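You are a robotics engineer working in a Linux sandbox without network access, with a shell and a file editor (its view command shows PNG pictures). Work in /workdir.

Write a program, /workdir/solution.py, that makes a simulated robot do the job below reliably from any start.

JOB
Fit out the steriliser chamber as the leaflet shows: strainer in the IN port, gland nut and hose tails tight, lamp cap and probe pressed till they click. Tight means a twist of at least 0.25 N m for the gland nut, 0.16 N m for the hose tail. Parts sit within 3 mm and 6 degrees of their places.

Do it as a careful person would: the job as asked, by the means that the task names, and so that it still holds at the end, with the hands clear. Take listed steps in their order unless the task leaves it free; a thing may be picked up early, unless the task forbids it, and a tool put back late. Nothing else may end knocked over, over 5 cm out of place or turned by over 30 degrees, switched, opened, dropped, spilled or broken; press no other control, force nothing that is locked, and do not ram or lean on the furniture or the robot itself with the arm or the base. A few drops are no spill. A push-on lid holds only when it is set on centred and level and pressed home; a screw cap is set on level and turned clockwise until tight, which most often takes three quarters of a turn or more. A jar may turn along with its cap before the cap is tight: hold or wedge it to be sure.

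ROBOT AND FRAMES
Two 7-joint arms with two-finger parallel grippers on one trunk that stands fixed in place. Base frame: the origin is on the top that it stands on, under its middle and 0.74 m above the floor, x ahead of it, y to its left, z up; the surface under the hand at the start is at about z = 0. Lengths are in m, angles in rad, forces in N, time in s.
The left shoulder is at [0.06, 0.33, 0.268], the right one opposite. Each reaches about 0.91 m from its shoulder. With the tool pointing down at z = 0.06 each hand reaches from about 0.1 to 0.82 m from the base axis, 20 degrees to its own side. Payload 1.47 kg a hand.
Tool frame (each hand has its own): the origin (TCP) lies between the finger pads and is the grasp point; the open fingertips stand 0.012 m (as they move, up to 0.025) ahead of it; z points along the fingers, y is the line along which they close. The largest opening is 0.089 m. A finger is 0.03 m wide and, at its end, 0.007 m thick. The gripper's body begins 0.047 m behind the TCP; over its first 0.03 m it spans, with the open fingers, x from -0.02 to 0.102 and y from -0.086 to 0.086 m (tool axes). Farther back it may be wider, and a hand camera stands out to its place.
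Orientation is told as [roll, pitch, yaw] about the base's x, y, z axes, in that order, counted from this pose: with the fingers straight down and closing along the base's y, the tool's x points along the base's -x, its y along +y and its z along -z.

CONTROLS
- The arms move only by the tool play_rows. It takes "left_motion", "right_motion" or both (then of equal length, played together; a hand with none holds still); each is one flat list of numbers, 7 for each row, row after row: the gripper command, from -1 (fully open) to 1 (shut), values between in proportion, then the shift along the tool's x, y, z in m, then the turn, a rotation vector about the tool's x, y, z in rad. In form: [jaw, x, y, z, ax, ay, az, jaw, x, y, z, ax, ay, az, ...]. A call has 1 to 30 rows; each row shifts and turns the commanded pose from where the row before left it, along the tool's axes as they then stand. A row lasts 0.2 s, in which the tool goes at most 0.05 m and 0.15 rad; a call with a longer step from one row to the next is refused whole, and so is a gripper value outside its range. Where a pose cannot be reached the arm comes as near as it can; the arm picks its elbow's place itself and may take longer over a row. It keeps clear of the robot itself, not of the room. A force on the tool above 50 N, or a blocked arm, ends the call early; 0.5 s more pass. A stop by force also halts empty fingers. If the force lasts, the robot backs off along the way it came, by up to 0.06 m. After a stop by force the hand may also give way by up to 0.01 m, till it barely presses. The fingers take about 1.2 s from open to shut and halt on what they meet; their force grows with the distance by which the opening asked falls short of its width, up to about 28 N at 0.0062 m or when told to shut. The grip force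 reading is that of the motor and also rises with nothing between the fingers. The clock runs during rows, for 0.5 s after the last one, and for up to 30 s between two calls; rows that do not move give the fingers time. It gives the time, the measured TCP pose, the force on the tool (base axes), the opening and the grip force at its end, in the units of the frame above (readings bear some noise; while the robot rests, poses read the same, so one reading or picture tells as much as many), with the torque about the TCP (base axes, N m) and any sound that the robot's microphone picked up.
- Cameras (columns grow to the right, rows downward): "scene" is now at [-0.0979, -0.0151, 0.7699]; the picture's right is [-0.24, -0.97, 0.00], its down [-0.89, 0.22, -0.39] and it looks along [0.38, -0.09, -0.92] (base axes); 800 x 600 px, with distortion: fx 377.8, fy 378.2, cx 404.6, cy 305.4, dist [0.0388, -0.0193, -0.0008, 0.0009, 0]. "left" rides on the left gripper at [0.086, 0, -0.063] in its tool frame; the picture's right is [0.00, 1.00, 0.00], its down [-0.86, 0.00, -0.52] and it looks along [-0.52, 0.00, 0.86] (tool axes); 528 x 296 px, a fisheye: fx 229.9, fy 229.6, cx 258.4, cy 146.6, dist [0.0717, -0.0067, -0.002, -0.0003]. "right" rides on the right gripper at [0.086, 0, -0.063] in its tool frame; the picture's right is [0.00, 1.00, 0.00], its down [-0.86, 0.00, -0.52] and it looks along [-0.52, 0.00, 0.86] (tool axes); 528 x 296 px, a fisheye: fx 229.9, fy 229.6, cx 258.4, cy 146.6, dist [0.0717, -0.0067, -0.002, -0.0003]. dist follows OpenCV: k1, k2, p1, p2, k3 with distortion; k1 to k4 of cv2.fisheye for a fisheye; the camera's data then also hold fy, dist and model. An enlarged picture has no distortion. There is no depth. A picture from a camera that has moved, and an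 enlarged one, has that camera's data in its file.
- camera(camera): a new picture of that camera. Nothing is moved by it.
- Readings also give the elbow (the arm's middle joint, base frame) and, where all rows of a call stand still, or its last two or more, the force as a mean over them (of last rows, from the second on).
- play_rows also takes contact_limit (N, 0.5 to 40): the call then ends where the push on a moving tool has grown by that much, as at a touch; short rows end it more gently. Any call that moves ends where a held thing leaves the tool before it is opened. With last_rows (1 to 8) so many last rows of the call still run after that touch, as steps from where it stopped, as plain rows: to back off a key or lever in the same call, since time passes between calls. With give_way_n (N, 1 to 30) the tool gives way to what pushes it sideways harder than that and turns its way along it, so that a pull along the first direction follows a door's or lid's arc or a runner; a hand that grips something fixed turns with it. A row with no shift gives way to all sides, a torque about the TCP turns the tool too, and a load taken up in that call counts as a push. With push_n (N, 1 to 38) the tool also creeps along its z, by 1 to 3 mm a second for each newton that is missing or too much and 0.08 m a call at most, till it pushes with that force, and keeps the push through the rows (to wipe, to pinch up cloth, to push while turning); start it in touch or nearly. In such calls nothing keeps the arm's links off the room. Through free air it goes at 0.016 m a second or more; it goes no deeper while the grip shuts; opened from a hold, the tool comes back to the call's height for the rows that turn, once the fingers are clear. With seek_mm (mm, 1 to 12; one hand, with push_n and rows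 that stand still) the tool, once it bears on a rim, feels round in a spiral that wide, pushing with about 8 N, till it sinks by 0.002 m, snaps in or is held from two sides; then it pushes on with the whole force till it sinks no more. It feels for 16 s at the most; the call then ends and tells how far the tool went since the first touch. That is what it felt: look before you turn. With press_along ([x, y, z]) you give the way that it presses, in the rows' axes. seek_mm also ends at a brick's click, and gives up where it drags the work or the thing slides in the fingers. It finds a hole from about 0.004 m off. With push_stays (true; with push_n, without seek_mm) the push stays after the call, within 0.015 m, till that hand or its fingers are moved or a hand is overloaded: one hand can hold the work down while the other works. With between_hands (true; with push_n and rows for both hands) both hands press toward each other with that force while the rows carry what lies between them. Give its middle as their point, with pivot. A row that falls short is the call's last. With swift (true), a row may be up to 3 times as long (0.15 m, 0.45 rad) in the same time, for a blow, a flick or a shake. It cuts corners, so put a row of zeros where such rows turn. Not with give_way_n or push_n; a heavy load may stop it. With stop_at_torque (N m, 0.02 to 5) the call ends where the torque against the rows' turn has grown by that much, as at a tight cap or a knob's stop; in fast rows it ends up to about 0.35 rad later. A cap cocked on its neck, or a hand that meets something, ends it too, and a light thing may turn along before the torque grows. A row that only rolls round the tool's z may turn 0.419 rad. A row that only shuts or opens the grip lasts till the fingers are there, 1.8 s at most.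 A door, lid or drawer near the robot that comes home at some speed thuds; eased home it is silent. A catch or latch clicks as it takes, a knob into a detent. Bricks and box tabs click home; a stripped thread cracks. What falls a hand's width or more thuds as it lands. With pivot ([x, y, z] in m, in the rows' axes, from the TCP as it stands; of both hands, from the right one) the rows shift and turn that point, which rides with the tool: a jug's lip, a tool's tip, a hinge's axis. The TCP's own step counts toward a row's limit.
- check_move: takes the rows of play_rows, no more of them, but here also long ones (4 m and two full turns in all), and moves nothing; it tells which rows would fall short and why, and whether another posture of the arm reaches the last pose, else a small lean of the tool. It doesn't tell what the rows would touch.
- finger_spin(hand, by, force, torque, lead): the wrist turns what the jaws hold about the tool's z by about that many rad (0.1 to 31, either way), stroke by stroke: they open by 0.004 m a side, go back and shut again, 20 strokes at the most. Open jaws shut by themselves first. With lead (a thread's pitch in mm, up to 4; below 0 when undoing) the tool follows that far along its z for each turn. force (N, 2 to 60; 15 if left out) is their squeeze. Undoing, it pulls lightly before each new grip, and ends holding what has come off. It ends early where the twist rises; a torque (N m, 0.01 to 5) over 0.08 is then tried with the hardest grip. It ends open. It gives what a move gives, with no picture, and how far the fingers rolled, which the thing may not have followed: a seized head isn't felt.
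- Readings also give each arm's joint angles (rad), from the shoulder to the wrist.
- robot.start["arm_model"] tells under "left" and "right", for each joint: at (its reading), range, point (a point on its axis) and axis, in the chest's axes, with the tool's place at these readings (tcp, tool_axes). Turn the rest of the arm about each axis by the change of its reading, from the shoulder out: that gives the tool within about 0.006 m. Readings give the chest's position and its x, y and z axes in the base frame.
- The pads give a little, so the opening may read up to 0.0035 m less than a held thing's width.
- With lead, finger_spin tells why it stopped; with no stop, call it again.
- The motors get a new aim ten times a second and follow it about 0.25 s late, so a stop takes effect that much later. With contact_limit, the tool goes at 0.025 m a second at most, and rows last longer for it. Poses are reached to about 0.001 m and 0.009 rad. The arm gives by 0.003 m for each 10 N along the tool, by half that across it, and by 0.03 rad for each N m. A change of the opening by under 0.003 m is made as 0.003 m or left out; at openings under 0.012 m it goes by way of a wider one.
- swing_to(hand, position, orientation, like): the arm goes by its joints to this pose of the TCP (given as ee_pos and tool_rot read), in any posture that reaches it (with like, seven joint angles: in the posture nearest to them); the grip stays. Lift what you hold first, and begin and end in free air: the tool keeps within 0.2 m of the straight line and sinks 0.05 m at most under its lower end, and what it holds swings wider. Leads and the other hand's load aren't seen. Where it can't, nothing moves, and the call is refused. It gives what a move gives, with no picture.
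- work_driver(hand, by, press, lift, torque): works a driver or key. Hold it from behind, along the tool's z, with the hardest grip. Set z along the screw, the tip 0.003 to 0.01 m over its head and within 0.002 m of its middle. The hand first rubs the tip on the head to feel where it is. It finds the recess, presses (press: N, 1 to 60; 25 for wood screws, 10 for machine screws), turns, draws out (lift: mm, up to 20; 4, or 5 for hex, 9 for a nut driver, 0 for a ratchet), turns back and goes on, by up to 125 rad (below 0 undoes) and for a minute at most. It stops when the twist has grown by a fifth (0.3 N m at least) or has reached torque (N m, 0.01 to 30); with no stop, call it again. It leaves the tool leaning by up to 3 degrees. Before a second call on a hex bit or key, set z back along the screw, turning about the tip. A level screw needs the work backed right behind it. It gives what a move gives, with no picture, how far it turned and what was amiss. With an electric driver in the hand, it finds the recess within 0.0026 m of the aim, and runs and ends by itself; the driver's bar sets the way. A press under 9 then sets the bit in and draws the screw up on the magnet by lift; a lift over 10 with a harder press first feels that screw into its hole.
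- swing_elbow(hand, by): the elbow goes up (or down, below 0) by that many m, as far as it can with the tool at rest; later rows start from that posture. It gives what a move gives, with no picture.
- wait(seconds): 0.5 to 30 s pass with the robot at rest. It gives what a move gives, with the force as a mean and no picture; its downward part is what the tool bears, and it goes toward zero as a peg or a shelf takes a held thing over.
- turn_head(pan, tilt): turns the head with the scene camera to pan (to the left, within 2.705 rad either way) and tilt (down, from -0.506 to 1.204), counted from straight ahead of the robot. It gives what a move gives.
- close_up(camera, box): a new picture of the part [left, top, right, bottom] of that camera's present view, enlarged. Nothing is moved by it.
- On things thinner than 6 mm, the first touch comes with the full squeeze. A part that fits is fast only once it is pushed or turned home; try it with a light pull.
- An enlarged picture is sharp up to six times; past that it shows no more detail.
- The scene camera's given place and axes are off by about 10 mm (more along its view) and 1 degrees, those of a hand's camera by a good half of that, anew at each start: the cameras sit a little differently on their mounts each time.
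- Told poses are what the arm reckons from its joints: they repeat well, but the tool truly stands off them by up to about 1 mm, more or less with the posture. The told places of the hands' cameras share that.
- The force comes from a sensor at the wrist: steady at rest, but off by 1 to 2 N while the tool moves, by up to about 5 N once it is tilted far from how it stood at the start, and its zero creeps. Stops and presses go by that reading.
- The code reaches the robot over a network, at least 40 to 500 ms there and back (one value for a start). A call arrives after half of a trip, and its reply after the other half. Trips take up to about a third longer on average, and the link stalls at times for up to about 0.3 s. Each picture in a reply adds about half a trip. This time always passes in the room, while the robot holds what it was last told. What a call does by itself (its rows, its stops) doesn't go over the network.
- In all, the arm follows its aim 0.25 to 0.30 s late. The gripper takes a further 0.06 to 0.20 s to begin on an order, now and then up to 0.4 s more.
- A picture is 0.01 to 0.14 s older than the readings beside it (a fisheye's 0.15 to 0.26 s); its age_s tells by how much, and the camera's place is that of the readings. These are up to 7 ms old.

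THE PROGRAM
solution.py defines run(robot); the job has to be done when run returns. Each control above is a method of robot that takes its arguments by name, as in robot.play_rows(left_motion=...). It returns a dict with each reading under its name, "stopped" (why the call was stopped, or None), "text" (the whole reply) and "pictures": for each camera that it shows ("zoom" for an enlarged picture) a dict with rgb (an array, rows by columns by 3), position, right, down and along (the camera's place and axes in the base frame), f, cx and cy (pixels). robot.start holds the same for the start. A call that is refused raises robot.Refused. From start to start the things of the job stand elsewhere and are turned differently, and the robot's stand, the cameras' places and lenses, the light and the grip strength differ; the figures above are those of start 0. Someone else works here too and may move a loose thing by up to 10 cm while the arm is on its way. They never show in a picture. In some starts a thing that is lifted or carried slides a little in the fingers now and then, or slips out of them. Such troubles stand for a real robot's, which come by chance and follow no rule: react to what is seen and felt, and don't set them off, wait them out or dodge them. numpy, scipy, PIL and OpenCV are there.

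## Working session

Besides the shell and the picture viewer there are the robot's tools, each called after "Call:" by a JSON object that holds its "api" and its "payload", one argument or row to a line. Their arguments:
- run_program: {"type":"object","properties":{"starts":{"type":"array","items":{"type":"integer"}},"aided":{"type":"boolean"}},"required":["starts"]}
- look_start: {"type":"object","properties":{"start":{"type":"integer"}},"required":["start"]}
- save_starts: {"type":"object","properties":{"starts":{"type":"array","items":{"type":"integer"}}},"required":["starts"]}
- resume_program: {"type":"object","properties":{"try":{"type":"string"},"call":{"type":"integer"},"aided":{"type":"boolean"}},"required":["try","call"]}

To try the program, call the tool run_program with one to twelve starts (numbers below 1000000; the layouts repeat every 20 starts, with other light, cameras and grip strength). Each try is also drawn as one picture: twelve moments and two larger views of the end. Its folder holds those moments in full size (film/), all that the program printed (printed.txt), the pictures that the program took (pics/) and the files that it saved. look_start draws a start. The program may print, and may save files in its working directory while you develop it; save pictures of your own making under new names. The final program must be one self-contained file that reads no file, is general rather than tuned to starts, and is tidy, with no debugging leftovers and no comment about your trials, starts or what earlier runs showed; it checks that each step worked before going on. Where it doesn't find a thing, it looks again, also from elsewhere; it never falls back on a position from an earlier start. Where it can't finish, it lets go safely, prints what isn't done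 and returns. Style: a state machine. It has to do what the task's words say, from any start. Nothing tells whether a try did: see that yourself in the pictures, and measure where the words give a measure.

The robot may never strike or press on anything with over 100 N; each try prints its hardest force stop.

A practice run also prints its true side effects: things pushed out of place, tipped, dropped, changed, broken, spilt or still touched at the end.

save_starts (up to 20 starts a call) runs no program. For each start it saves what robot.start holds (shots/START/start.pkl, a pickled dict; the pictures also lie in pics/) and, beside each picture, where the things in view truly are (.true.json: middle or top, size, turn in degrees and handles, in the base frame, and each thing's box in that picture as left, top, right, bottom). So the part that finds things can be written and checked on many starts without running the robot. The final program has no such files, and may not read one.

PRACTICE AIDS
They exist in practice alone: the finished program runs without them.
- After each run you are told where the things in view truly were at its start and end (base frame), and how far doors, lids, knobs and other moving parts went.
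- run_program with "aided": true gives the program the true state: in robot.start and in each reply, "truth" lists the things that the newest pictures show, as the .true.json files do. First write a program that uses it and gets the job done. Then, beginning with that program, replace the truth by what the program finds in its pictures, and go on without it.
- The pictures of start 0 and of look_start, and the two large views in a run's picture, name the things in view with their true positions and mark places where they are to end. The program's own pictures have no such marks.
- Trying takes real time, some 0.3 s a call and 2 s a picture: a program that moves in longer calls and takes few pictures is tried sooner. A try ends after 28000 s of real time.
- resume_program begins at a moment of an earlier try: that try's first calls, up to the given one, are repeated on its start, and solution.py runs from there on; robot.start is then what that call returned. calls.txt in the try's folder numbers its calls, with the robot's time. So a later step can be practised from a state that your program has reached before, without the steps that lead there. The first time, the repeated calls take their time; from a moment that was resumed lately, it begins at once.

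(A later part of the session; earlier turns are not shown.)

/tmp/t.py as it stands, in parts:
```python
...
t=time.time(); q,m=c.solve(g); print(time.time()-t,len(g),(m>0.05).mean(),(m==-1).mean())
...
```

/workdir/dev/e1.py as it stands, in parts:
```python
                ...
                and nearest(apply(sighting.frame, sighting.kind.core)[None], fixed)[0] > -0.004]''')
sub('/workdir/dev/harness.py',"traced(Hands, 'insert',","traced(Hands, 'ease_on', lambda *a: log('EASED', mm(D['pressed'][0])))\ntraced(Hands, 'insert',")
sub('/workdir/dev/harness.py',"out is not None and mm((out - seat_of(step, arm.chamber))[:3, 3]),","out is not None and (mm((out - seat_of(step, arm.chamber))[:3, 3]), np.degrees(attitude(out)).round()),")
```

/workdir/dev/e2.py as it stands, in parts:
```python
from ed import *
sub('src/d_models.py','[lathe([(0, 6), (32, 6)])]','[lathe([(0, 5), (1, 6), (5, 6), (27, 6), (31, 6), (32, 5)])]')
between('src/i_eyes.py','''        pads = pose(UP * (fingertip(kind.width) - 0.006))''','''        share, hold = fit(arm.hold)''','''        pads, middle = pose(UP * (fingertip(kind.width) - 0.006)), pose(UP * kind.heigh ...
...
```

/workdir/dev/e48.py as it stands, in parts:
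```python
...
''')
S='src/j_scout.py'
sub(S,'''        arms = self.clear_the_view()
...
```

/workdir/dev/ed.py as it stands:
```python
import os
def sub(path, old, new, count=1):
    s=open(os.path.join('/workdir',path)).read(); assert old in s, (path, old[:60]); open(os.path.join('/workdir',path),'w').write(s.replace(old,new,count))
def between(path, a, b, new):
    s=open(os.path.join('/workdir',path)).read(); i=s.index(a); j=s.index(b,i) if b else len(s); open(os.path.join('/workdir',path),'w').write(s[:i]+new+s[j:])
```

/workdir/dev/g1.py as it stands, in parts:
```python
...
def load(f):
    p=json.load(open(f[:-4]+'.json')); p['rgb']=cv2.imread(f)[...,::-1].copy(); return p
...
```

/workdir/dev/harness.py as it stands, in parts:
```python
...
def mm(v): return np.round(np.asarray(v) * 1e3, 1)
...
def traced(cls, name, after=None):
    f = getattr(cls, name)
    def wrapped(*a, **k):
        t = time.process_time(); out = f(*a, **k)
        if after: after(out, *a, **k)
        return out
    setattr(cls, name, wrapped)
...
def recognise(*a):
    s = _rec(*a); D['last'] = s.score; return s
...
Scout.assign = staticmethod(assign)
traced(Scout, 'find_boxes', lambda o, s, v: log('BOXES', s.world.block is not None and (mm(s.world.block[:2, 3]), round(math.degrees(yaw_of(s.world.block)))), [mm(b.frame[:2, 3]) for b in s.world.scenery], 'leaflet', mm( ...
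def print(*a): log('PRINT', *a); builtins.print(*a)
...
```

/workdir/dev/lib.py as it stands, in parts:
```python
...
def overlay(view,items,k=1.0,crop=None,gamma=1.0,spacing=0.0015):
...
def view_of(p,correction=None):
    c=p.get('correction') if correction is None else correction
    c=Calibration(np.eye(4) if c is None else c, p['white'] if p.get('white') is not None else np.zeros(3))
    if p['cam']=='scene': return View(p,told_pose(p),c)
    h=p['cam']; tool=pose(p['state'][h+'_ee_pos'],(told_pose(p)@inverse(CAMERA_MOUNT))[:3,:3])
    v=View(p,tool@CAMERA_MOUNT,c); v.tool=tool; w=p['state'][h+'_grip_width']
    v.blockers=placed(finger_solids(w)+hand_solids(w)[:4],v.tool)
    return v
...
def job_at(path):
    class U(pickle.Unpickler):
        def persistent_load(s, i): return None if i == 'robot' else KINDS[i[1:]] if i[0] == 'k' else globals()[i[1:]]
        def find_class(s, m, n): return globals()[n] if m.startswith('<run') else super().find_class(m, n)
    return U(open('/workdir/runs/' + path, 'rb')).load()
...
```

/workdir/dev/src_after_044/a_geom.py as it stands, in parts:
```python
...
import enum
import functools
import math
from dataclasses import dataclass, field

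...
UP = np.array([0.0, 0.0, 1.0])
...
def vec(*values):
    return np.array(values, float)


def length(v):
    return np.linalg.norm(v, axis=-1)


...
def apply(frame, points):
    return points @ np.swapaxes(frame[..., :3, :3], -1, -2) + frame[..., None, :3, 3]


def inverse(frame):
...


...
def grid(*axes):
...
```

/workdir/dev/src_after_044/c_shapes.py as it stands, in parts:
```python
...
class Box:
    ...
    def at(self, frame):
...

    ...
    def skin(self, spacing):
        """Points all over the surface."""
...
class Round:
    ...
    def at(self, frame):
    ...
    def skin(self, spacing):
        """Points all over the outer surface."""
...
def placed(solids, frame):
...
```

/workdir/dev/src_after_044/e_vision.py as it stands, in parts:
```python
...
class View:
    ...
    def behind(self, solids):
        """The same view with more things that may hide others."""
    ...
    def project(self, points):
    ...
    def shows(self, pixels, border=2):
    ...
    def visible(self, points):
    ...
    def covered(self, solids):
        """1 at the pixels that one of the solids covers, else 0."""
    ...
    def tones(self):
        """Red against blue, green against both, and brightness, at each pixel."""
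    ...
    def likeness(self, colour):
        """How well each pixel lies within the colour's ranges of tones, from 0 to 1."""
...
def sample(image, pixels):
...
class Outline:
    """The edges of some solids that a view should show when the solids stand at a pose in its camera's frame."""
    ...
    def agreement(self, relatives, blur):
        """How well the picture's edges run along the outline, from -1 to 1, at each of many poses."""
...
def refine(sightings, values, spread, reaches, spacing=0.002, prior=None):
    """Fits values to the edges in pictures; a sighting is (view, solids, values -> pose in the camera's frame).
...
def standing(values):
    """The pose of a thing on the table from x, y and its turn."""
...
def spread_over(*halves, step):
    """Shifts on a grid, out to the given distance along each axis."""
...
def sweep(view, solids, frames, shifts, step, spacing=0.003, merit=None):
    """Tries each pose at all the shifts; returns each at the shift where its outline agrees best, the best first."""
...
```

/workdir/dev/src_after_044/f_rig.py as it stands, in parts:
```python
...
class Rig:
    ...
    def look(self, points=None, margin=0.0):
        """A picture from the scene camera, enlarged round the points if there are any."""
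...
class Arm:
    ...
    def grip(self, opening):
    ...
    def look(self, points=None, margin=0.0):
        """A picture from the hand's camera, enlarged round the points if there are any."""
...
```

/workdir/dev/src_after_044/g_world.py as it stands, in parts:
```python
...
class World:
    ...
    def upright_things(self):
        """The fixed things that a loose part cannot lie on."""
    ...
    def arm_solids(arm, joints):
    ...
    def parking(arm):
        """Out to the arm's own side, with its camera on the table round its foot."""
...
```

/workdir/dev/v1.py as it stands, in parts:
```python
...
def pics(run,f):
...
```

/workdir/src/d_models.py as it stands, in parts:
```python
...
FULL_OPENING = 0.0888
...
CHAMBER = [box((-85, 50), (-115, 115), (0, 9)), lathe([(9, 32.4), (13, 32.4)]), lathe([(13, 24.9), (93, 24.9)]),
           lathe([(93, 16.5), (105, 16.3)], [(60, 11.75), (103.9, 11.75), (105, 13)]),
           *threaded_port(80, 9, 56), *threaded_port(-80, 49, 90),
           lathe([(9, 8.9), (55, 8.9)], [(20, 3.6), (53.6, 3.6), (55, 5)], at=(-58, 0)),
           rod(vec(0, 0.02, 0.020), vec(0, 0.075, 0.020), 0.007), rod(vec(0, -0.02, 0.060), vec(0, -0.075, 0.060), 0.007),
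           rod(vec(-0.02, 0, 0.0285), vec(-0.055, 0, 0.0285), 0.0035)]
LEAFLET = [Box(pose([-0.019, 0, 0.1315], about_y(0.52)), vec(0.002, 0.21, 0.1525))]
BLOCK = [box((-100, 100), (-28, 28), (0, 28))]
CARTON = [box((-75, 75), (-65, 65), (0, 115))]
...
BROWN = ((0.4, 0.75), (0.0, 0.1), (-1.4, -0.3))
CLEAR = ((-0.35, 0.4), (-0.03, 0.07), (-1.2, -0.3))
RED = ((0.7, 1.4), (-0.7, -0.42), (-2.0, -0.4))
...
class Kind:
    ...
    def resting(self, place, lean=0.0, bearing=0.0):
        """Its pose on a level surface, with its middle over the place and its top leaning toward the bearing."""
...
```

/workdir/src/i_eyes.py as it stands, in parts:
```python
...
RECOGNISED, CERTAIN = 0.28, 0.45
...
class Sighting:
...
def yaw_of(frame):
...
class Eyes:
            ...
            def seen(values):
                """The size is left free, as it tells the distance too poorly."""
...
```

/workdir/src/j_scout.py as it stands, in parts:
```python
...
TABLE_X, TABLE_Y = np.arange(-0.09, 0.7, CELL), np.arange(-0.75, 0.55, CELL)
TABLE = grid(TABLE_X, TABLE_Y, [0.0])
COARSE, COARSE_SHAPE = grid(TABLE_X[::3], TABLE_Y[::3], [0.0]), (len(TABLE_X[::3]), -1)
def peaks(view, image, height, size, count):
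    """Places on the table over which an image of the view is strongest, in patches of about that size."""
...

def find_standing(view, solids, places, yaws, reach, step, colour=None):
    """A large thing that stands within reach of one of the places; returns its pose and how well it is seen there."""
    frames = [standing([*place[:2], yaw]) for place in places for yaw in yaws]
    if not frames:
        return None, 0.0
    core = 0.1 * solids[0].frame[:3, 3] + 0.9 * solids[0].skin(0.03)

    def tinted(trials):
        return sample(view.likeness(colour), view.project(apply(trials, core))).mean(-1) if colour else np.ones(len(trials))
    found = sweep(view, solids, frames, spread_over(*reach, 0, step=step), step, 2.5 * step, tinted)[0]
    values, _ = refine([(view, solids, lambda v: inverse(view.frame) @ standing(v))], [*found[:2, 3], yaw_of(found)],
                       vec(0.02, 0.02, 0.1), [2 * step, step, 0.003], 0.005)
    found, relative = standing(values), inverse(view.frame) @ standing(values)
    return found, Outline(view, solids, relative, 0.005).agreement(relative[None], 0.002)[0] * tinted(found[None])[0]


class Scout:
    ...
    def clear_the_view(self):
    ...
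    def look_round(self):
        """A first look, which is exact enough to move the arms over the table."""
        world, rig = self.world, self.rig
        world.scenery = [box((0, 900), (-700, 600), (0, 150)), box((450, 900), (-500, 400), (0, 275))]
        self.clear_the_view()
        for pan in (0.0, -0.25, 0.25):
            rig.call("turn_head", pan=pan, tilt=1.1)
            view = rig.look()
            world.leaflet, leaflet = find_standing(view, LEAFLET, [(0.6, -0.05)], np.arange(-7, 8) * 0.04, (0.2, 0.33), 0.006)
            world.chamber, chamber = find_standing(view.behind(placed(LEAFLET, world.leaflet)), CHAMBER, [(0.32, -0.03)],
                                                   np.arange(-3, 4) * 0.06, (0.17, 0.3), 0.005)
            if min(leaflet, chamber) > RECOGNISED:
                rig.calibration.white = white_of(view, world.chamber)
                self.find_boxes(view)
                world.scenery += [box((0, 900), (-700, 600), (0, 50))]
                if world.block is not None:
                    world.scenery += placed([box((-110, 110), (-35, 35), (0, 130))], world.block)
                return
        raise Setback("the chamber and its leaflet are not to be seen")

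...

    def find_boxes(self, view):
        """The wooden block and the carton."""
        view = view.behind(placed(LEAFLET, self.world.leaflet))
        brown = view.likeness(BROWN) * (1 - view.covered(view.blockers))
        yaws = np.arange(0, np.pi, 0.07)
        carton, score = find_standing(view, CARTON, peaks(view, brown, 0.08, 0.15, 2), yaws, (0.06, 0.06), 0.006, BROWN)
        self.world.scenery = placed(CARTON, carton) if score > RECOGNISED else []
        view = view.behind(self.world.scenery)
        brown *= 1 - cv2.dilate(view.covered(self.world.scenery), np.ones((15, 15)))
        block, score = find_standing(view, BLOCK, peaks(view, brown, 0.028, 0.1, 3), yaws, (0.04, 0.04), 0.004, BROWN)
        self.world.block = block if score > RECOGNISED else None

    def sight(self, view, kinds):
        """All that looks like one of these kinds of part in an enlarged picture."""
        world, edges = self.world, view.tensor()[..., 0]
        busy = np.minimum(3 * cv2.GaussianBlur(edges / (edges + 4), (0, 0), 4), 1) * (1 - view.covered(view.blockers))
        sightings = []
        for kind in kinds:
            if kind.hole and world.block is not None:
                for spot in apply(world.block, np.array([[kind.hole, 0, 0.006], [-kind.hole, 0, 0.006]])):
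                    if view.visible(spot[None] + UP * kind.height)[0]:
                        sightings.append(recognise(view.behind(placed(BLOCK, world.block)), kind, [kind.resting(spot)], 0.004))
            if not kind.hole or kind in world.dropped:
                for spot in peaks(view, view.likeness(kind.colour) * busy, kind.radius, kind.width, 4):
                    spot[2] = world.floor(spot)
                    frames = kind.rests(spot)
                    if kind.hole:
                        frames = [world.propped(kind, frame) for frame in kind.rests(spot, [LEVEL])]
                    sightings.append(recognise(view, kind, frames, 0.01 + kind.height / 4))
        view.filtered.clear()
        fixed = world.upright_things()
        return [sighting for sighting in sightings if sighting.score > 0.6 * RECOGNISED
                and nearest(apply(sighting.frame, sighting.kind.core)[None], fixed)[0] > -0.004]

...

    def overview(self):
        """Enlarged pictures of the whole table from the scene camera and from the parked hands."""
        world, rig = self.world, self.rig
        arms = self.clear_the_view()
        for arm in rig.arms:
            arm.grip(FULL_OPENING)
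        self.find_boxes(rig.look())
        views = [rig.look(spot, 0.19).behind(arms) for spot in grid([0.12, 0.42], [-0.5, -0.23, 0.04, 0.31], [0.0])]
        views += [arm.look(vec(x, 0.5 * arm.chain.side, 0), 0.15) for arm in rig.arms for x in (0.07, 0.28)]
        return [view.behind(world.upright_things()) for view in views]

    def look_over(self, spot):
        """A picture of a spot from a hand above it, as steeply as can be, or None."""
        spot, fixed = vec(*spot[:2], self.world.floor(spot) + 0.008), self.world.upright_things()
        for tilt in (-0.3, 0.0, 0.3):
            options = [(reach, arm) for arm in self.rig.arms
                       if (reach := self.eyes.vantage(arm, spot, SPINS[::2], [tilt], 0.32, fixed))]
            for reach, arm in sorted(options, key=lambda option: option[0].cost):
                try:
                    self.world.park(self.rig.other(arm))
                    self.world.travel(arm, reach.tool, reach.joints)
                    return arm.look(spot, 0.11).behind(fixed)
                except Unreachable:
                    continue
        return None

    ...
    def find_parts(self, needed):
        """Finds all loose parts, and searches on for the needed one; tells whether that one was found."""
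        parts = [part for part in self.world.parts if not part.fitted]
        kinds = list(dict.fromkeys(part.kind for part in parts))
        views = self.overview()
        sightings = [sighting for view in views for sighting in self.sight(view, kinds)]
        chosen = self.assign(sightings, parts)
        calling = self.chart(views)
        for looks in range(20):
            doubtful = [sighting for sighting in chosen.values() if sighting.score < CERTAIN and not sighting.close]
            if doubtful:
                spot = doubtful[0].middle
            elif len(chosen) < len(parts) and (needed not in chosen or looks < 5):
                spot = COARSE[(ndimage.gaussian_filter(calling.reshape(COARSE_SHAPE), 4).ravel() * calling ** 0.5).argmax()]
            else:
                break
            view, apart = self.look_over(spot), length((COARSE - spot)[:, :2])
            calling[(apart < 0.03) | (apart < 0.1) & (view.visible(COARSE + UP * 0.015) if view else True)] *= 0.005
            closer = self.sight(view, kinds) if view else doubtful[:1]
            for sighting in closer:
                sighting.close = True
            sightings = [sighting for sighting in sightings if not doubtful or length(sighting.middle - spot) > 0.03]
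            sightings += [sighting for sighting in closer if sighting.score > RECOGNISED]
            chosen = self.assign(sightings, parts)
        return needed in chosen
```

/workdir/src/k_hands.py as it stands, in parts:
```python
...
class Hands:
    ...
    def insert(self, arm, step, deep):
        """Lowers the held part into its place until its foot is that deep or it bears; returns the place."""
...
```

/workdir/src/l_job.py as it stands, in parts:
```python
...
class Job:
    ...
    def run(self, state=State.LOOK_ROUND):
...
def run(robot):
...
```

View /workdir/dev/m.png

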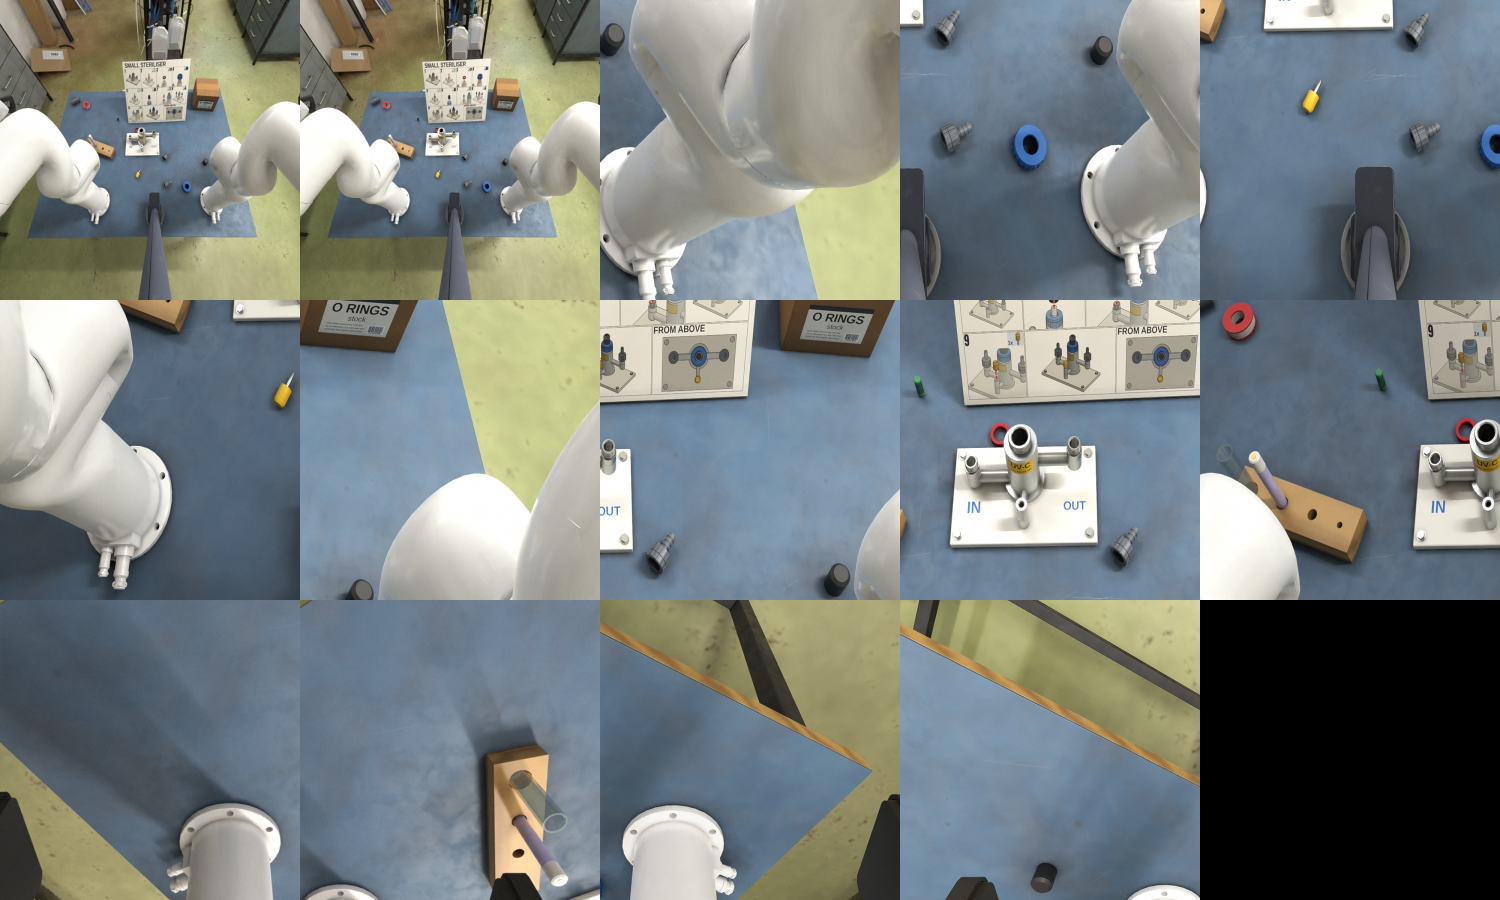

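```bash
cd /workdir/dev; nproc; cat > x2.py <<'E'
from v1 import *
import multiprocessing as mp
def one(run):
    cps=sorted((f for f in os.listdir('../runs/'+run) if f.endswith('find_parts.pkl')),key=lambda f:int(f.split('_')[1]))
    j=job_at(run+'/'+cps[0]); w=j.world
    P=pics(run,lambda p:'overview' in p['tag'])[:13]
    arms=[s for a in j.rig.arms for s in w.arm_solids(a,w.parking(a)[1])[:4]]
    s=int(run.split('start')[1])%20
    T=[t for f in glob.glob(f'/workdir/shots/{s}/pics/*.true.json') for t in (lambda t:t if isinstance(t,list) else t['things'])(json.load(open(f))) if t['name']=='lamp block']
    tb=standing([*T[0]['centre'][:2],math.radians(T[0]['yaw'])]) if T else None
    out=[]
    for k,p in enumerate(P):
        v=view_of(p).behind(placed(LEAFLET,w.leaflet))
        if tb is None or not v.shows(v.project(tb[:3,3][None]))[0]: continue
        core=apply(tb,0.1*BLOCK[0].frame[:3,3]+0.9*BLOCK[0].skin(0.03))
        rel=inverse(v.frame)@tb
        vb=v.behind(arms) if p['cam']=='scene' else v
        vis=vb.visible(core)
        top=apply(tb,spread_over(0.09,0.02,0,step=0.01)+UP*0.028); top=top[vb.visible(top)]
        out.append(f"{k}{p['cam'][0]}: out {Outline(v,BLOCK,rel,0.005).agreement(rel[None],0.002)[0]:.2f}/{Outline(vb,BLOCK,rel,0.005).agreement(rel[None],0.002)[0]:.2f} tint {v.at(v.likeness(BROWN),core).mean():.2f} vis {vis.mean():.2f} "+(str((np.median(v.at(v.tones(),top),0)-v.calibration.white).round(2)) if len(top) else ''))
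    return run+' '+str(tb is not None and mm(tb[:2,3]))+'\n   '+'\n   '.join(o for o in out if o[0]=='0' or 'l:' in o)
import json
if __name__=='__main__':
    with mp.Pool(4) as pool:
        for r in pool.imap(one,sorted(r for r in os.listdir('../runs') if r[:3] in('044','045'))): print(r,flush=True)
E
timeout 560 python3 x2.py
```

```text
2
044_start21 [353. 235.]
   0s: out 0.77/0.77 tint 0.60 vis 1.00 [ 0.44  0.05 -0.36]
   10l: out 0.41/0.41 tint 0.17 vis 0.46 [ 0.29  0.03 -0.52]
044_start22 [270. 172.]
   0s: out 0.76/0.76 tint 0.48 vis 1.00 [ 0.41  0.04 -0.34]
044_start23 [386. 185.]
   0s: out 0.75/0.75 tint 0.51 vis 1.00 [ 0.41  0.04 -0.41]
   10l: out 0.20/0.20 tint 0.07 vis 0.15 [ 0.3   0.01 -0.43]
044_start26 [342. 252.]
   0s: out 0.77/0.77 tint 0.50 vis 1.00 [ 0.39  0.04 -0.4 ]
   10l: out 0.39/0.39 tint 0.17 vis 0.52 [ 0.16  0.04 -0.66]
044_start27 [183. 157.]
   0s: out 0.74/0.74 tint 0.61 vis 1.00 [ 0.44  0.05 -0.35]
044_start28 [369. 188.]
   0s: out 0.80/0.80 tint 0.65 vis 1.00 [ 0.43  0.04 -0.41]
044_start31 [281. 184.]
   0s: out 0.79/0.79 tint 0.62 vis 1.00 [ 0.42  0.04 -0.35]
044_start34 [355. 193.]
   0s: out 0.77/0.77 tint 0.63 vis 1.00 [ 0.42  0.04 -0.31]
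044_start35 [407. 219.]
   0s: out 0.75/0.75 tint 0.56 vis 1.00 [ 0.42  0.04 -0.41]
044_start37 [348.  81.]
   0s: out 0.73/0.73 tint 0.73 vis 1.00 [ 0.44  0.04 -0.38]
044_start38 [326. 338.]
   0s: out 0.56/0.56 tint 0.58 vis 1.00 [ 0.44  0.04 -0.37]
   10l: out 0.72/0.72 tint 0.21 vis 0.98 [ 0.28  0.02 -0.35]
044_start39 [326.  49.]
   0s: out 0.70/0.70 tint 0.70 vis 1.00 [ 0.47  0.05 -0.43]
045_start44 [360. 140.]
   0s: out 0.80/0.80 tint 0.70 vis 1.00 [ 0.43  0.04 -0.49]
045_start45 [237. 127.]
   0s: out 0.77/0.77 tint 0.76 vis 1.00 [ 0.44  0.05 -0.39]
045_start47 [183. 157.]
   0s: out 0.77/0.77 tint 0.67 vis 1.00 [ 0.47  0.05 -0.45]
045_start49 [311.  50.]
   0s: out 0.66/0.66 tint 0.76 vis 1.00 [ 0.46  0.05 -0.47]
045_start50 [326. 372.]
   0s: out 0.49/0.49 tint 0.50 vis 1.00 [ 0.42  0.04 -0.38]
   10l: out 0.65/0.65 tint 0.18 vis 0.92 [ 0.27  0.03 -0.35]
045_start51 [281. 184.]
   0s: out 0.69/0.69 tint 0.57 vis 1.00 [ 0.41  0.04 -0.39]
045_start52 [342. 127.]
   0s: out 0.77/0.77 tint 0.53 vis 1.00 [ 0.43  0.04 -0.45]
045_start53 [262. 143.]
   0s: out 0.76/0.76 tint 0.62 vis 1.00 [ 0.43  0.04 -0.46]
045_start54 [355. 193.]
   0s: out 0.78/0.78 tint 0.67 vis 1.00 [ 0.43  0.04 -0.42]
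045_start56 [279. 285.]
   0s: out 0.75/0.75 tint 0.49 vis 1.00 [ 0.43  0.04 -0.44]
   10l: out 0.45/0.45 tint 0.07 vis 0.38 [ 0.26  0.03 -0.55]
045_start58 [326. 338.]
   0s: out 0.58/0.58 tint 0.58 vis 1.00 [ 0.45  0.04 -0.34]
   10l: out 0.69/0.69 tint 0.11 vis 0.98 [ 0.26  0.03 -0.35]
045_start80 [327. 160.]
   0s: out 0.77/0.77 tint 0.65 vis 1.00 [ 0.41  0.04 -0.37]
```

```bash
cd /workdir; python3 - <<'E'
import sys; sys.path.insert(0,'dev')
from ed import *
sub('src/d_models.py','''CLEAR = (''','''WOOD = ((0.24, 0.75), (0.0, 0.1), (-1.4, -0.25))
CLEAR = (''')
sub('src/a_geom.py','import functools\n','import functools\nimport itertools\n')
sub('src/j_scout.py','''                self.find_boxes(view)
                world.scenery += [box''','''                self.find_carton(view)
                self.find_block([view.behind(world.upright_things())])
                world.scenery += [box''')
between('src/j_scout.py','    def find_boxes(self, view):','    def sight(self','''    def find_carton(self, view):
        view = view.behind(placed(LEAFLET, self.world.leaflet))
        carton, score = find_standing(view, CARTON, patches(view, BROWN, 0.08, 0.15, 2), HALF_TURN, (0.06, 0.06), 0.006, BROWN)
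        self.world.scenery = placed(CARTON, carton) if score > RECOGNISED else []

    def find_block(self, views):
        """Goes through the views until one of them clearly shows the wooden block."""
        best = RECOGNISED
        for view in filter(None, views):
            block, score = find_standing(view, BLOCK, patches(view, WOOD, 0.028, 0.1, 3), HALF_TURN, (0.04, 0.04), 0.004, WOOD)
            if score > best:
                self.world.block, best = block, score
            if best > CERTAIN:
                return

    def holes_for(self, kind):
        """The places in the block where such a part may stand."""
        if not kind.hole or self.world.block is None:
            return []
        return apply(self.world.block, np.array([[kind.hole, 0, 0.006], [-kind.hole, 0, 0.006]]))

''')
sub('src/j_scout.py','''            if kind.hole and world.block is not None:
                for spot in apply(world.block, np.array([[kind.hole, 0, 0.006], [-kind.hole, 0, 0.006]])):
                    if view.visible(spot[None] + UP * kind.height)[0]:
                        sightings.append(recognise(view.behind(placed(BLOCK, world.block)), kind, [kind.resting(spot)], 0.004))
''','''            for spot in self.holes_for(kind):
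                if view.visible(spot[None] + UP * kind.height)[0]:
                    sightings.append(recognise(view.behind(placed(BLOCK, world.block)), kind, [kind.resting(spot)], 0.004))
''')
sub('src/j_scout.py','''def find_standing(''','''def patches(view, colour, height, size, count):
    """The places where most of a colour shows that is not part of some known thing."""
    known = cv2.dilate(view.covered(view.blockers), np.ones((15, 15)))
    return peaks(view, view.likeness(colour) * (1 - known), height, size, count)


def find_standing(''')
sub('src/j_scout.py','''TABLE = grid(''','''HALF_TURN = np.arange(0, np.pi, 0.07)
TABLE = grid(''')
between('src/j_scout.py','    def overview(self):','    def look_over(','''    def overview(self):
        """Enlarged pictures of the whole table from the scene camera and from the parked hands.

        On the way it finds the carton and the block, from above if need be."""
        world, rig = self.world, self.rig
        arms = self.clear_the_view()
        for arm in rig.arms:
            arm.grip(FULL_OPENING)
        whole = rig.look()
        self.find_carton(whole)
        fixed = world.upright_things()
        whole = whole.behind(arms + fixed)
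        views = [rig.look(spot, 0.19).behind(arms + fixed) for spot in grid([0.12, 0.42], [-0.5, -0.23, 0.04, 0.31], [0.0])]
        views += [arm.look(vec(x, 0.5 * arm.chain.side, 0), 0.15).behind(fixed) for arm in rig.arms for x in (0.07, 0.28)]
        self.find_block(itertools.chain([whole], views[-4:], map(self.look_over, patches(whole, WOOD, 0.028, 0.1, 2))))
        return views

''')
sub('src/j_scout.py','''        sightings = [sighting for view in views for sighting in self.sight(view, kinds)]
''','''        sightings = [sighting for view in views for sighting in self.sight(view, kinds)]
        sightings += [Sighting(0.0, kind, kind.resting(spot)) for kind in kinds for spot in self.holes_for(kind)]
''')
sub('src/j_scout.py','''            closer = self.sight(view, kinds) if view else doubtful[:1]
''','''            if self.world.block is None:
                self.find_block([view])
            closer = self.sight(view, kinds) if view else doubtful[:1]
''')
sub('dev/harness.py',"traced(Scout, 'find_boxes',","traced(Scout, 'find_block',")
E
cd dev; cat > x3.py <<'E'
from v1 import *
import multiprocessing as mp, json
def one(run):
    cps=sorted((f for f in os.listdir('../runs/'+run) if f.endswith('find_parts.pkl')),key=lambda f:int(f.split('_')[1]))
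    j=job_at(run+'/'+cps[0]); w=j.world; sc=j.scout
    A=pics(run,lambda p:'overview' in p['tag'] or p['i']==0)
    P=A[1:14]
    arms=[s for a in j.rig.arms for s in w.arm_solids(a,w.parking(a)[1])[:4]]
    s=int(run.split('start')[1])%20
    T=[t for f in glob.glob(f'/workdir/shots/{s}/pics/*.true.json') for t in (lambda t:t if isinstance(t,list) else t['things'])(json.load(open(f))) if t['name']=='lamp block']
    tb=standing([*T[0]['centre'][:2],math.radians(T[0]['yaw'])])
    v=view_of(A[0])
    lf,ls=find_standing(v, LEAFLET, [(0.6, -0.05)], np.arange(-7, 8) * 0.04, (0.2, 0.33), 0.006)
    ch,cs=find_standing(v.behind(placed(LEAFLET, lf)), CHAMBER, [(0.32, -0.03)], np.arange(-3, 4) * 0.06, (0.17, 0.3), 0.005)
    v=view_of(P[0]).behind(placed(LEAFLET,w.leaflet))
    ca,cas=find_standing(v, CARTON, patches(v, BROWN, 0.08, 0.15, 2), HALF_TURN, (0.06, 0.06), 0.006, BROWN)
    sc.find_carton(view_of(P[0])); fixed=w.upright_things()
    out=[f'leaf {ls:.2f} cham {cs:.2f} carton {cas:.2f} |']
    for k in (0,9,10,11,12):
        v=view_of(P[k]).behind(fixed+(arms if k==0 else [])); t=time.process_time()
        b,score=find_standing(v, BLOCK, patches(v, WOOD, 0.028, 0.1, 3), HALF_TURN, (0.04, 0.04), 0.004, WOOD)
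        out.append('--' if b is None else f"{score:.2f}/{length(b[:2,3]-tb[:2,3])*1e3:.0f}")
    return run+' '+' '.join(out)
if __name__=='__main__':
    with mp.Pool(2) as pool:
        for r in pool.imap(one,sorted(r for r in os.listdir('../runs') if r[:3] in('044','045'))): print(r,flush=True)
E
timeout 570 python3 x3.py
```

```text
044_start21 leaf 0.81 cham 0.59 carton 0.67 | 0.66/1 0.13/500 0.11/55 0.07/840 0.03/915
044_start22 leaf 0.82 cham 0.59 carton 0.66 | 0.64/1 -- -- -- --
044_start23 leaf 0.75 cham 0.60 carton 0.66 | 0.66/2 0.11/539 0.04/28 0.07/817 --
044_start26 leaf 0.85 cham 0.56 carton 0.65 | 0.65/1 -- 0.11/49 0.03/978 0.03/931
044_start27 leaf 0.89 cham 0.64 carton 0.70 | 0.70/2 -- -- -- --
044_start28 leaf 0.64 cham 0.53 carton 0.68 | 0.73/1 0.09/522 0.10/54 0.06/832 --
044_start31 leaf 0.75 cham 0.57 carton 0.65 | 0.65/2 0.07/386 0.09/367 -- --
044_start34 leaf 0.68 cham 0.54 carton 0.66 | 0.70/2 -- 0.05/53 -- --
044_start35 leaf 0.76 cham 0.54 carton 0.67 | 0.65/2 0.08/529 0.06/27 0.06/897 0.05/907
044_start37 leaf 0.84 cham 0.59 carton 0.70 | 0.73/3 0.09/502 0.08/464 -- --
044_start38 leaf 0.87 cham 0.55 carton 0.67 | 0.41/2 -- 0.33/28 0.10/997 0.09/967
044_start39 leaf 0.70 cham 0.57 carton 0.65 | 0.61/3 0.10/510 0.11/478 0.04/688 --
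045_start44 leaf 0.81 cham 0.63 carton 0.68 | 0.67/2 0.08/532 0.09/426 0.06/771 --
045_start45 leaf 0.87 cham 0.59 carton 0.68 | 0.74/2 0.08/410 0.09/373 -- --
045_start47 leaf 0.87 cham 0.60 carton 0.69 | 0.71/0 -- -- -- --
045_start49 leaf 0.83 cham 0.59 carton 0.66 | 0.68/3 0.07/514 0.10/465 0.05/666 --
045_start50 leaf 0.76 cham 0.53 carton 0.64 | 0.34/2 0.09/440 0.34/16 0.10/1026 0.08/964
045_start51 leaf 0.61 cham 0.46 carton 0.70 | 0.64/7 0.07/379 0.09/367 -- --
045_start52 leaf 0.83 cham 0.63 carton 0.68 | 0.65/1 0.09/512 0.09/432 0.04/754 --
045_start53 leaf 0.83 cham 0.60 carton 0.68 | 0.63/1 0.11/454 -- -0.00/747 --
045_start54 leaf 0.76 cham 0.58 carton 0.69 | 0.71/2 -- 0.03/51 -- --
045_start56 leaf 0.83 cham 0.56 carton 0.64 | 0.61/2 0.09/428 0.10/47 0.08/877 0.09/872
045_start58 leaf 0.92 cham 0.59 carton 0.68 | 0.43/1 -- 0.23/52 0.10/995 0.08/968
045_start80 leaf 0.81 cham 0.59 carton 0.71 | 0.72/1 -- 0.02/110 -- --
```

```bash
cd /workdir/dev; cat > x4.py <<'E'
from v1 import *
tb={'045_start50':standing([.326,.372,math.radians(-108)]),'045_start58':standing([.326,.338,math.radians(-82)]),'045_start80':standing([.327,.16,math.radians(-81)]),'044_start39':standing([.326,.049,0]),'045_start56':standing([.279,.285,math.radians(-119)])}
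ims=[]
for run,b in tb.items():
    P=pics(run,lambda p:p['cam']!='scene' and ('overview' in p['tag'] or 'look_over' in p['tag'] or 'locate' in p['tag'] and p['tag'].startswith('lamp')) and p['n']<330)
    n=0
    for p in P:
        v=view_of(p)
        top=apply(b,spread_over(0.09,0.02,0,step=0.01)+UP*0.028); vis=v.visible(top)
        if vis.mean()>0.5 and n<3:
            n+=1
            t=v.at(v.tones(),top[vis])-v.calibration.white
            print(run,p['i'],p['tag'],vis.mean().round(2),np.percentile(t,[10,50,90],axis=0).T.round(2).tolist(), np.median(v.at(v.rgb,top[vis]),0))
            ims+= [cv2.resize(p['rgb'],(250,250)),cv2.resize(np.dstack([v.likeness(WOOD)*255]*3).astype(np.uint8),(250,250))]
ims=ims[:18]
while len(ims)%6: ims.append(ims[0]*0)
cv2.imwrite('m.png',np.vstack([np.hstack(ims[i:i+6]) for i in range(0,len(ims),6)])[...,::-1])
E
python3 x4.py
```

```text
045_start50 21 sleeve:find_parts>find_parts>overview 0.86 [[0.0, 0.27, 0.52], [-0.02, 0.03, 0.05], [-0.9, -0.35, -0.17]] [210.5 175.5 142. ]
045_start50 50 sleeve:find_parts>find_parts>overview 0.85 [[-0.0, 0.26, 0.53], [-0.02, 0.03, 0.06], [-0.89, -0.34, -0.16]] [212. 177. 143.]
045_start50 68 sleeve:find_parts>find_parts>look_over 0.59 [[0.28, 0.34, 0.39], [0.01, 0.03, 0.04], [-0.5, -0.31, -0.25]] [231. 187. 140.]
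045_start58 21 sleeve:find_parts>find_parts>overview 0.99 [[-0.13, 0.26, 0.34], [-0.04, 0.03, 0.04], [-0.83, -0.35, -0.16]] [195.5 166.  139.5]
045_start58 34 lamp:approach>locate 0.97 [[0.33, 0.44, 0.57], [0.02, 0.05, 0.08], [-0.75, -0.42, -0.28]] [195.5 157.  113.5]
045_start80 54 lamp:approach>locate 0.72 [[0.01, 0.51, 0.6], [-0.01, 0.07, 0.08], [-0.61, -0.34, -0.15]] [218. 175. 119.]
044_start39 24 sleeve:find_parts>find_parts>look_over 0.6 [[-0.43, 0.01, 0.55], [-0.01, 0.0, 0.08], [-1.23, -0.82, -0.52]] [101. 105. 100.]
044_start39 52 lamp:approach>locate 0.86 [[-0.35, -0.28, 0.43], [-0.02, -0.01, 0.04], [-0.87, -0.69, -0.39]] [107.5 120.  126. ]
045_start56 36 lamp:approach>locate 0.93 [[0.53, 0.57, 0.63], [0.06, 0.08, 0.09], [-0.8, -0.41, -0.35]] [186.5 142.   90. ]
045_start56 53 cap:find_parts>find_parts>look_over 1.0 [[0.35, 0.39, 0.44], [0.03, 0.04, 0.05], [-0.4, -0.26, -0.21]] [207. 163. 118.]
```

View /workdir/dev/m.png

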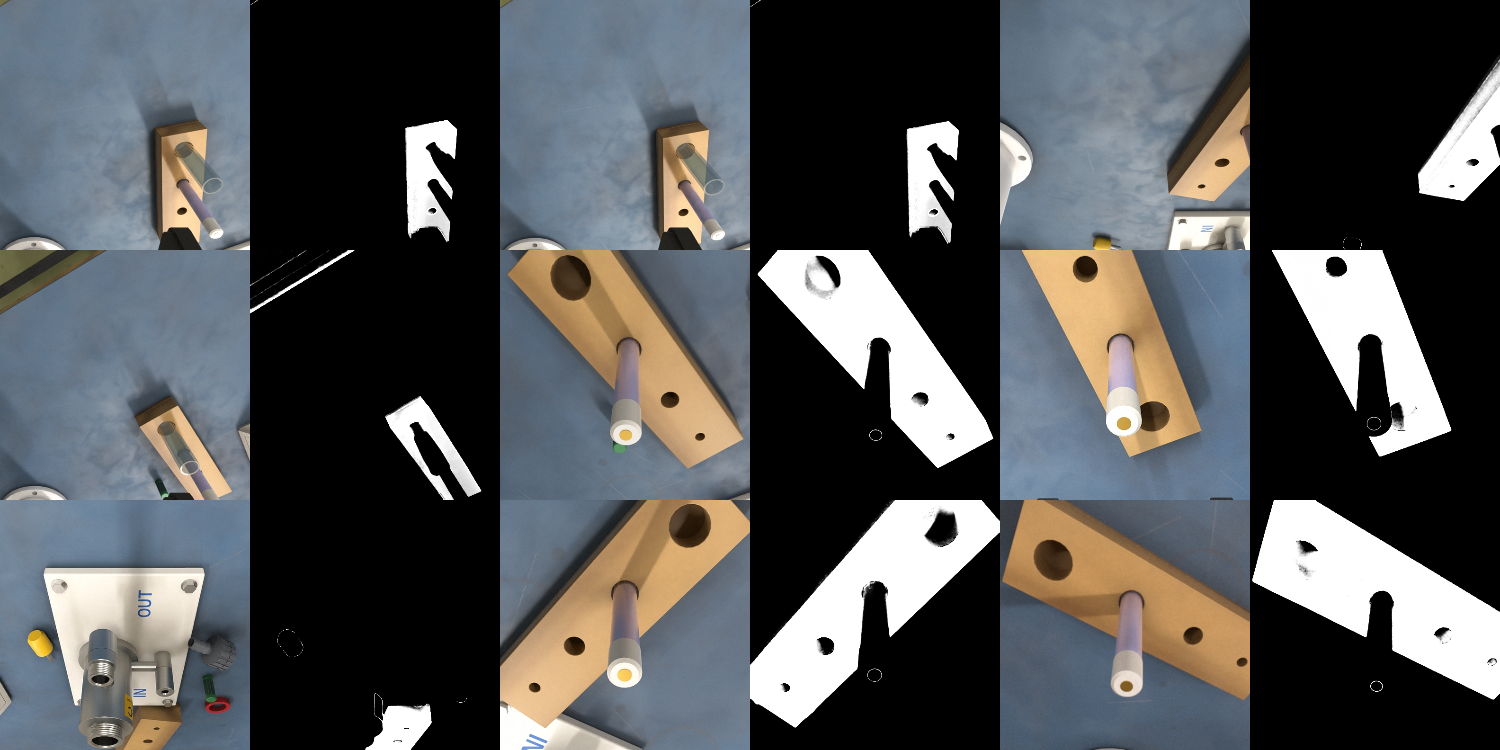

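```bash
cd /workdir; python3 - <<'E'
import sys; sys.path.insert(0,'dev')
from ed import *
between('src/j_scout.py','''    core = 0.1 * solids[0]''','''    values, _ = refine([(view, solids, lambda v: inverse(view.frame) @ standing(v))]''','''    core = 0.1 * solids[0].frame[:3, 3] + 0.9 * solids[0].skin(0.03)
    lacking = colour and np.minimum(1 - view.likeness(colour), 1 - np.float32(0.6) * view.covered(view.blockers))

    def tint(trials):
        """The share of the thing that has its colour, or may have it where it cannot be seen."""
        if not colour:
            return np.ones(len(trials))
        pixels = view.project(apply(trials, core))
        return 1 - np.where(view.shows(pixels), sample(lacking, pixels), 0.4).mean(-1)
    found = sweep(view, solids, frames, spread_over(*reach, 0, step=step), step, 2.5 * step, tint)[0]
''')
sub('src/j_scout.py','* tinted(found[None])[0]','* tint(found[None])[0]')
sub('src/j_scout.py','HALF_TURN, (0.04, 0.04), 0.004, WOOD)','HALF_TURN, (0.07, 0.07), 0.005, WOOD)')
sub('dev/x3.py','(0.04, 0.04), 0.004, WOOD)','(0.07, 0.07), 0.005, WOOD)')
sub('dev/x3.py','''*1e3:.0f}")''','''*1e3:.0f}({time.process_time()-t:.0f}s)")''')
sub('dev/x3.py','''carton {cas:.2f} |''','''carton {cas:.2f} {mm(ca[:2,3]).round()} |''')
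E
cd dev; timeout 578 python3 x3.py
```

```text
044_start21 leaf 0.81 cham 0.59 carton 0.67 [ 633. -480.] | 0.66/1(2s) 0.14/494(1s) 0.22/22(1s) 0.09/960(1s) 0.10/915(0s)
044_start22 leaf 0.82 cham 0.59 carton 0.66 [ 531. -530.] | 0.64/1(2s) -- -- -- --
044_start23 leaf 0.75 cham 0.60 carton 0.66 [ 632. -529.] | 0.66/2(2s) 0.11/528(1s) 0.13/2(1s) 0.08/902(1s) --
044_start26 leaf 0.85 cham 0.56 carton 0.65 [ 584. -479.] | 0.65/1(2s) -- 0.18/27(1s) 0.12/978(1s) 0.10/931(1s)
044_start27 leaf 0.89 cham 0.64 carton 0.70 [ 581. -532.] | 0.70/2(2s) -- -- -- --
044_start28 leaf 0.64 cham 0.53 carton 0.68 [ 632. -581.] | 0.73/1(2s) 0.09/513(2s) 0.22/33(1s) 0.09/879(1s) --
044_start31 leaf 0.75 cham 0.57 carton 0.65 [ 581. -579.] | 0.65/2(2s) 0.09/367(1s) 0.18/76(1s) -- --
044_start34 leaf 0.68 cham 0.54 carton 0.66 [ 582. -529.] | 0.70/2(2s) -- 0.15/30(1s) -- --
044_start35 leaf 0.76 cham 0.54 carton 0.67 [ 636. -478.] | 0.65/2(2s) 0.06/596(1s) 0.23/2(1s) 0.11/963(1s) 0.12/905(1s)
044_start37 leaf 0.84 cham 0.59 carton 0.70 [ 581. -631.] | 0.73/3(2s) 0.08/466(1s) 0.13/464(1s) -- --
044_start38 leaf 0.87 cham 0.55 carton 0.67 [ 580. -432.] | 0.41/2(1s) -- 0.39/21(1s) 0.15/1029(1s) 0.08/1025(1s)
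044_start39 leaf 0.70 cham 0.57 carton 0.65 [ 632. -629.] | 0.61/3(2s) 0.02/525(1s) 0.15/478(1s) 0.00/730(1s) --
045_start44 leaf 0.81 cham 0.63 carton 0.68 [ 633. -579.] | 0.67/2(2s) 0.13/544(2s) 0.06/75(1s) 0.00/814(1s) --
045_start45 leaf 0.87 cham 0.59 carton 0.68 [ 580. -629.] | 0.74/2(2s) 0.10/374(1s) 0.12/383(1s) -- --
045_start47 leaf 0.87 cham 0.60 carton 0.69 [ 582. -531.] | 0.70/0(2s) -- -- -- --
045_start49 leaf 0.83 cham 0.59 carton 0.66 [ 630. -631.] | 0.68/3(2s) 0.07/515(1s) 0.12/473(1s) 0.05/719(1s) --
045_start50 leaf 0.76 cham 0.53 carton 0.64 [ 630. -379.] | 0.34/2(2s) 0.10/463(1s) 0.49/0(1s) 0.15/1034(1s) 0.05/974(1s)
045_start51 leaf 0.61 cham 0.46 carton 0.70 [ 587. -581.] | 0.64/7(2s) 0.09/367(1s) 0.06/99(2s) -- --
045_start52 leaf 0.83 cham 0.63 carton 0.68 [ 633. -580.] | 0.65/1(2s) 0.12/522(1s) 0.06/108(1s) 0.11/768(0s) --
045_start53 leaf 0.83 cham 0.60 carton 0.68 [ 632. -531.] | 0.64/1(2s) 0.16/465(1s) -- 0.01/749(1s) --
045_start54 leaf 0.76 cham 0.58 carton 0.69 [ 583. -531.] | 0.71/2(2s) -- 0.17/27(0s) -- --
045_start56 leaf 0.83 cham 0.56 carton 0.64 [ 630. -380.] | 0.61/2(2s) 0.09/463(1s) 0.24/20(0s) 0.15/931(1s) 0.11/870(1s)
045_start58 leaf 0.92 cham 0.59 carton 0.68 [ 583. -430.] | 0.43/1(2s) -- 0.49/1(1s) 0.11/993(1s) 0.08/1030(1s)
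045_start80 leaf 0.81 cham 0.59 carton 0.71 [ 583. -531.] | 0.72/1(2s) -- 0.09/98(1s) -- --
```

```bash
cd /workdir/dev; cat > x5.py <<'E'
from v1 import *
ims=[]
for run,tb in (('044_start38',standing([.326,.338,math.radians(-82)])),('045_start56',standing([.279,.285,math.radians(-119)])),('045_start50',standing([.326,.372,math.radians(-108)]))):
    cps=sorted((f for f in os.listdir('../runs/'+run) if f.endswith('find_parts.pkl')),key=lambda f:int(f.split('_')[1]))
    j=job_at(run+'/'+cps[0]); w=j.world; sc=j.scout
    P=pics(run,lambda p:'overview' in p['tag'])[:13]
    sc.find_carton(view_of(P[0])); fixed=w.upright_things()
    v=view_of(P[10]).behind(fixed)
    pk=patches(v, WOOD, 0.028, 0.1, 3)
    b,score=find_standing(v, BLOCK, pk, HALF_TURN, (0.07, 0.07), 0.005, WOOD)
    print(mm(pk).tolist(),mm(b[:2,3]),math.degrees(yaw_of(b)),score)
    b2,s2=find_standing(v, BLOCK, [b[:2,3]], yaw_of(b)+np.arange(-3,4)*0.04, (0.04, 0.04), 0.003, WOOD); print(mm(b2[:2,3]),s2)
    ims.append(overlay(v,[(BLOCK,b),(BLOCK,tb)],1.0,spacing=0.004))
cv2.imwrite('m.png',np.hstack(ims)[...,::-1])
E
python3 x5.py
```

```text
[[318.0, 411.0, 0.0]] [322.8 358.8] 97.68450196826333 0.38598429399035106
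[325.6 338.2] 0.5132346187806737
[[315.0, 372.0, 0.0]] [289.  301.9] 62.422762728468825 0.23729758855803137
[279.5 284.3] 0.3082630948873644
[[333.0, 426.0, 0.0]] [326.  371.9] 72.21488476234248 0.4881386847341425
[326.1 371.9] 0.4881704523779045
```

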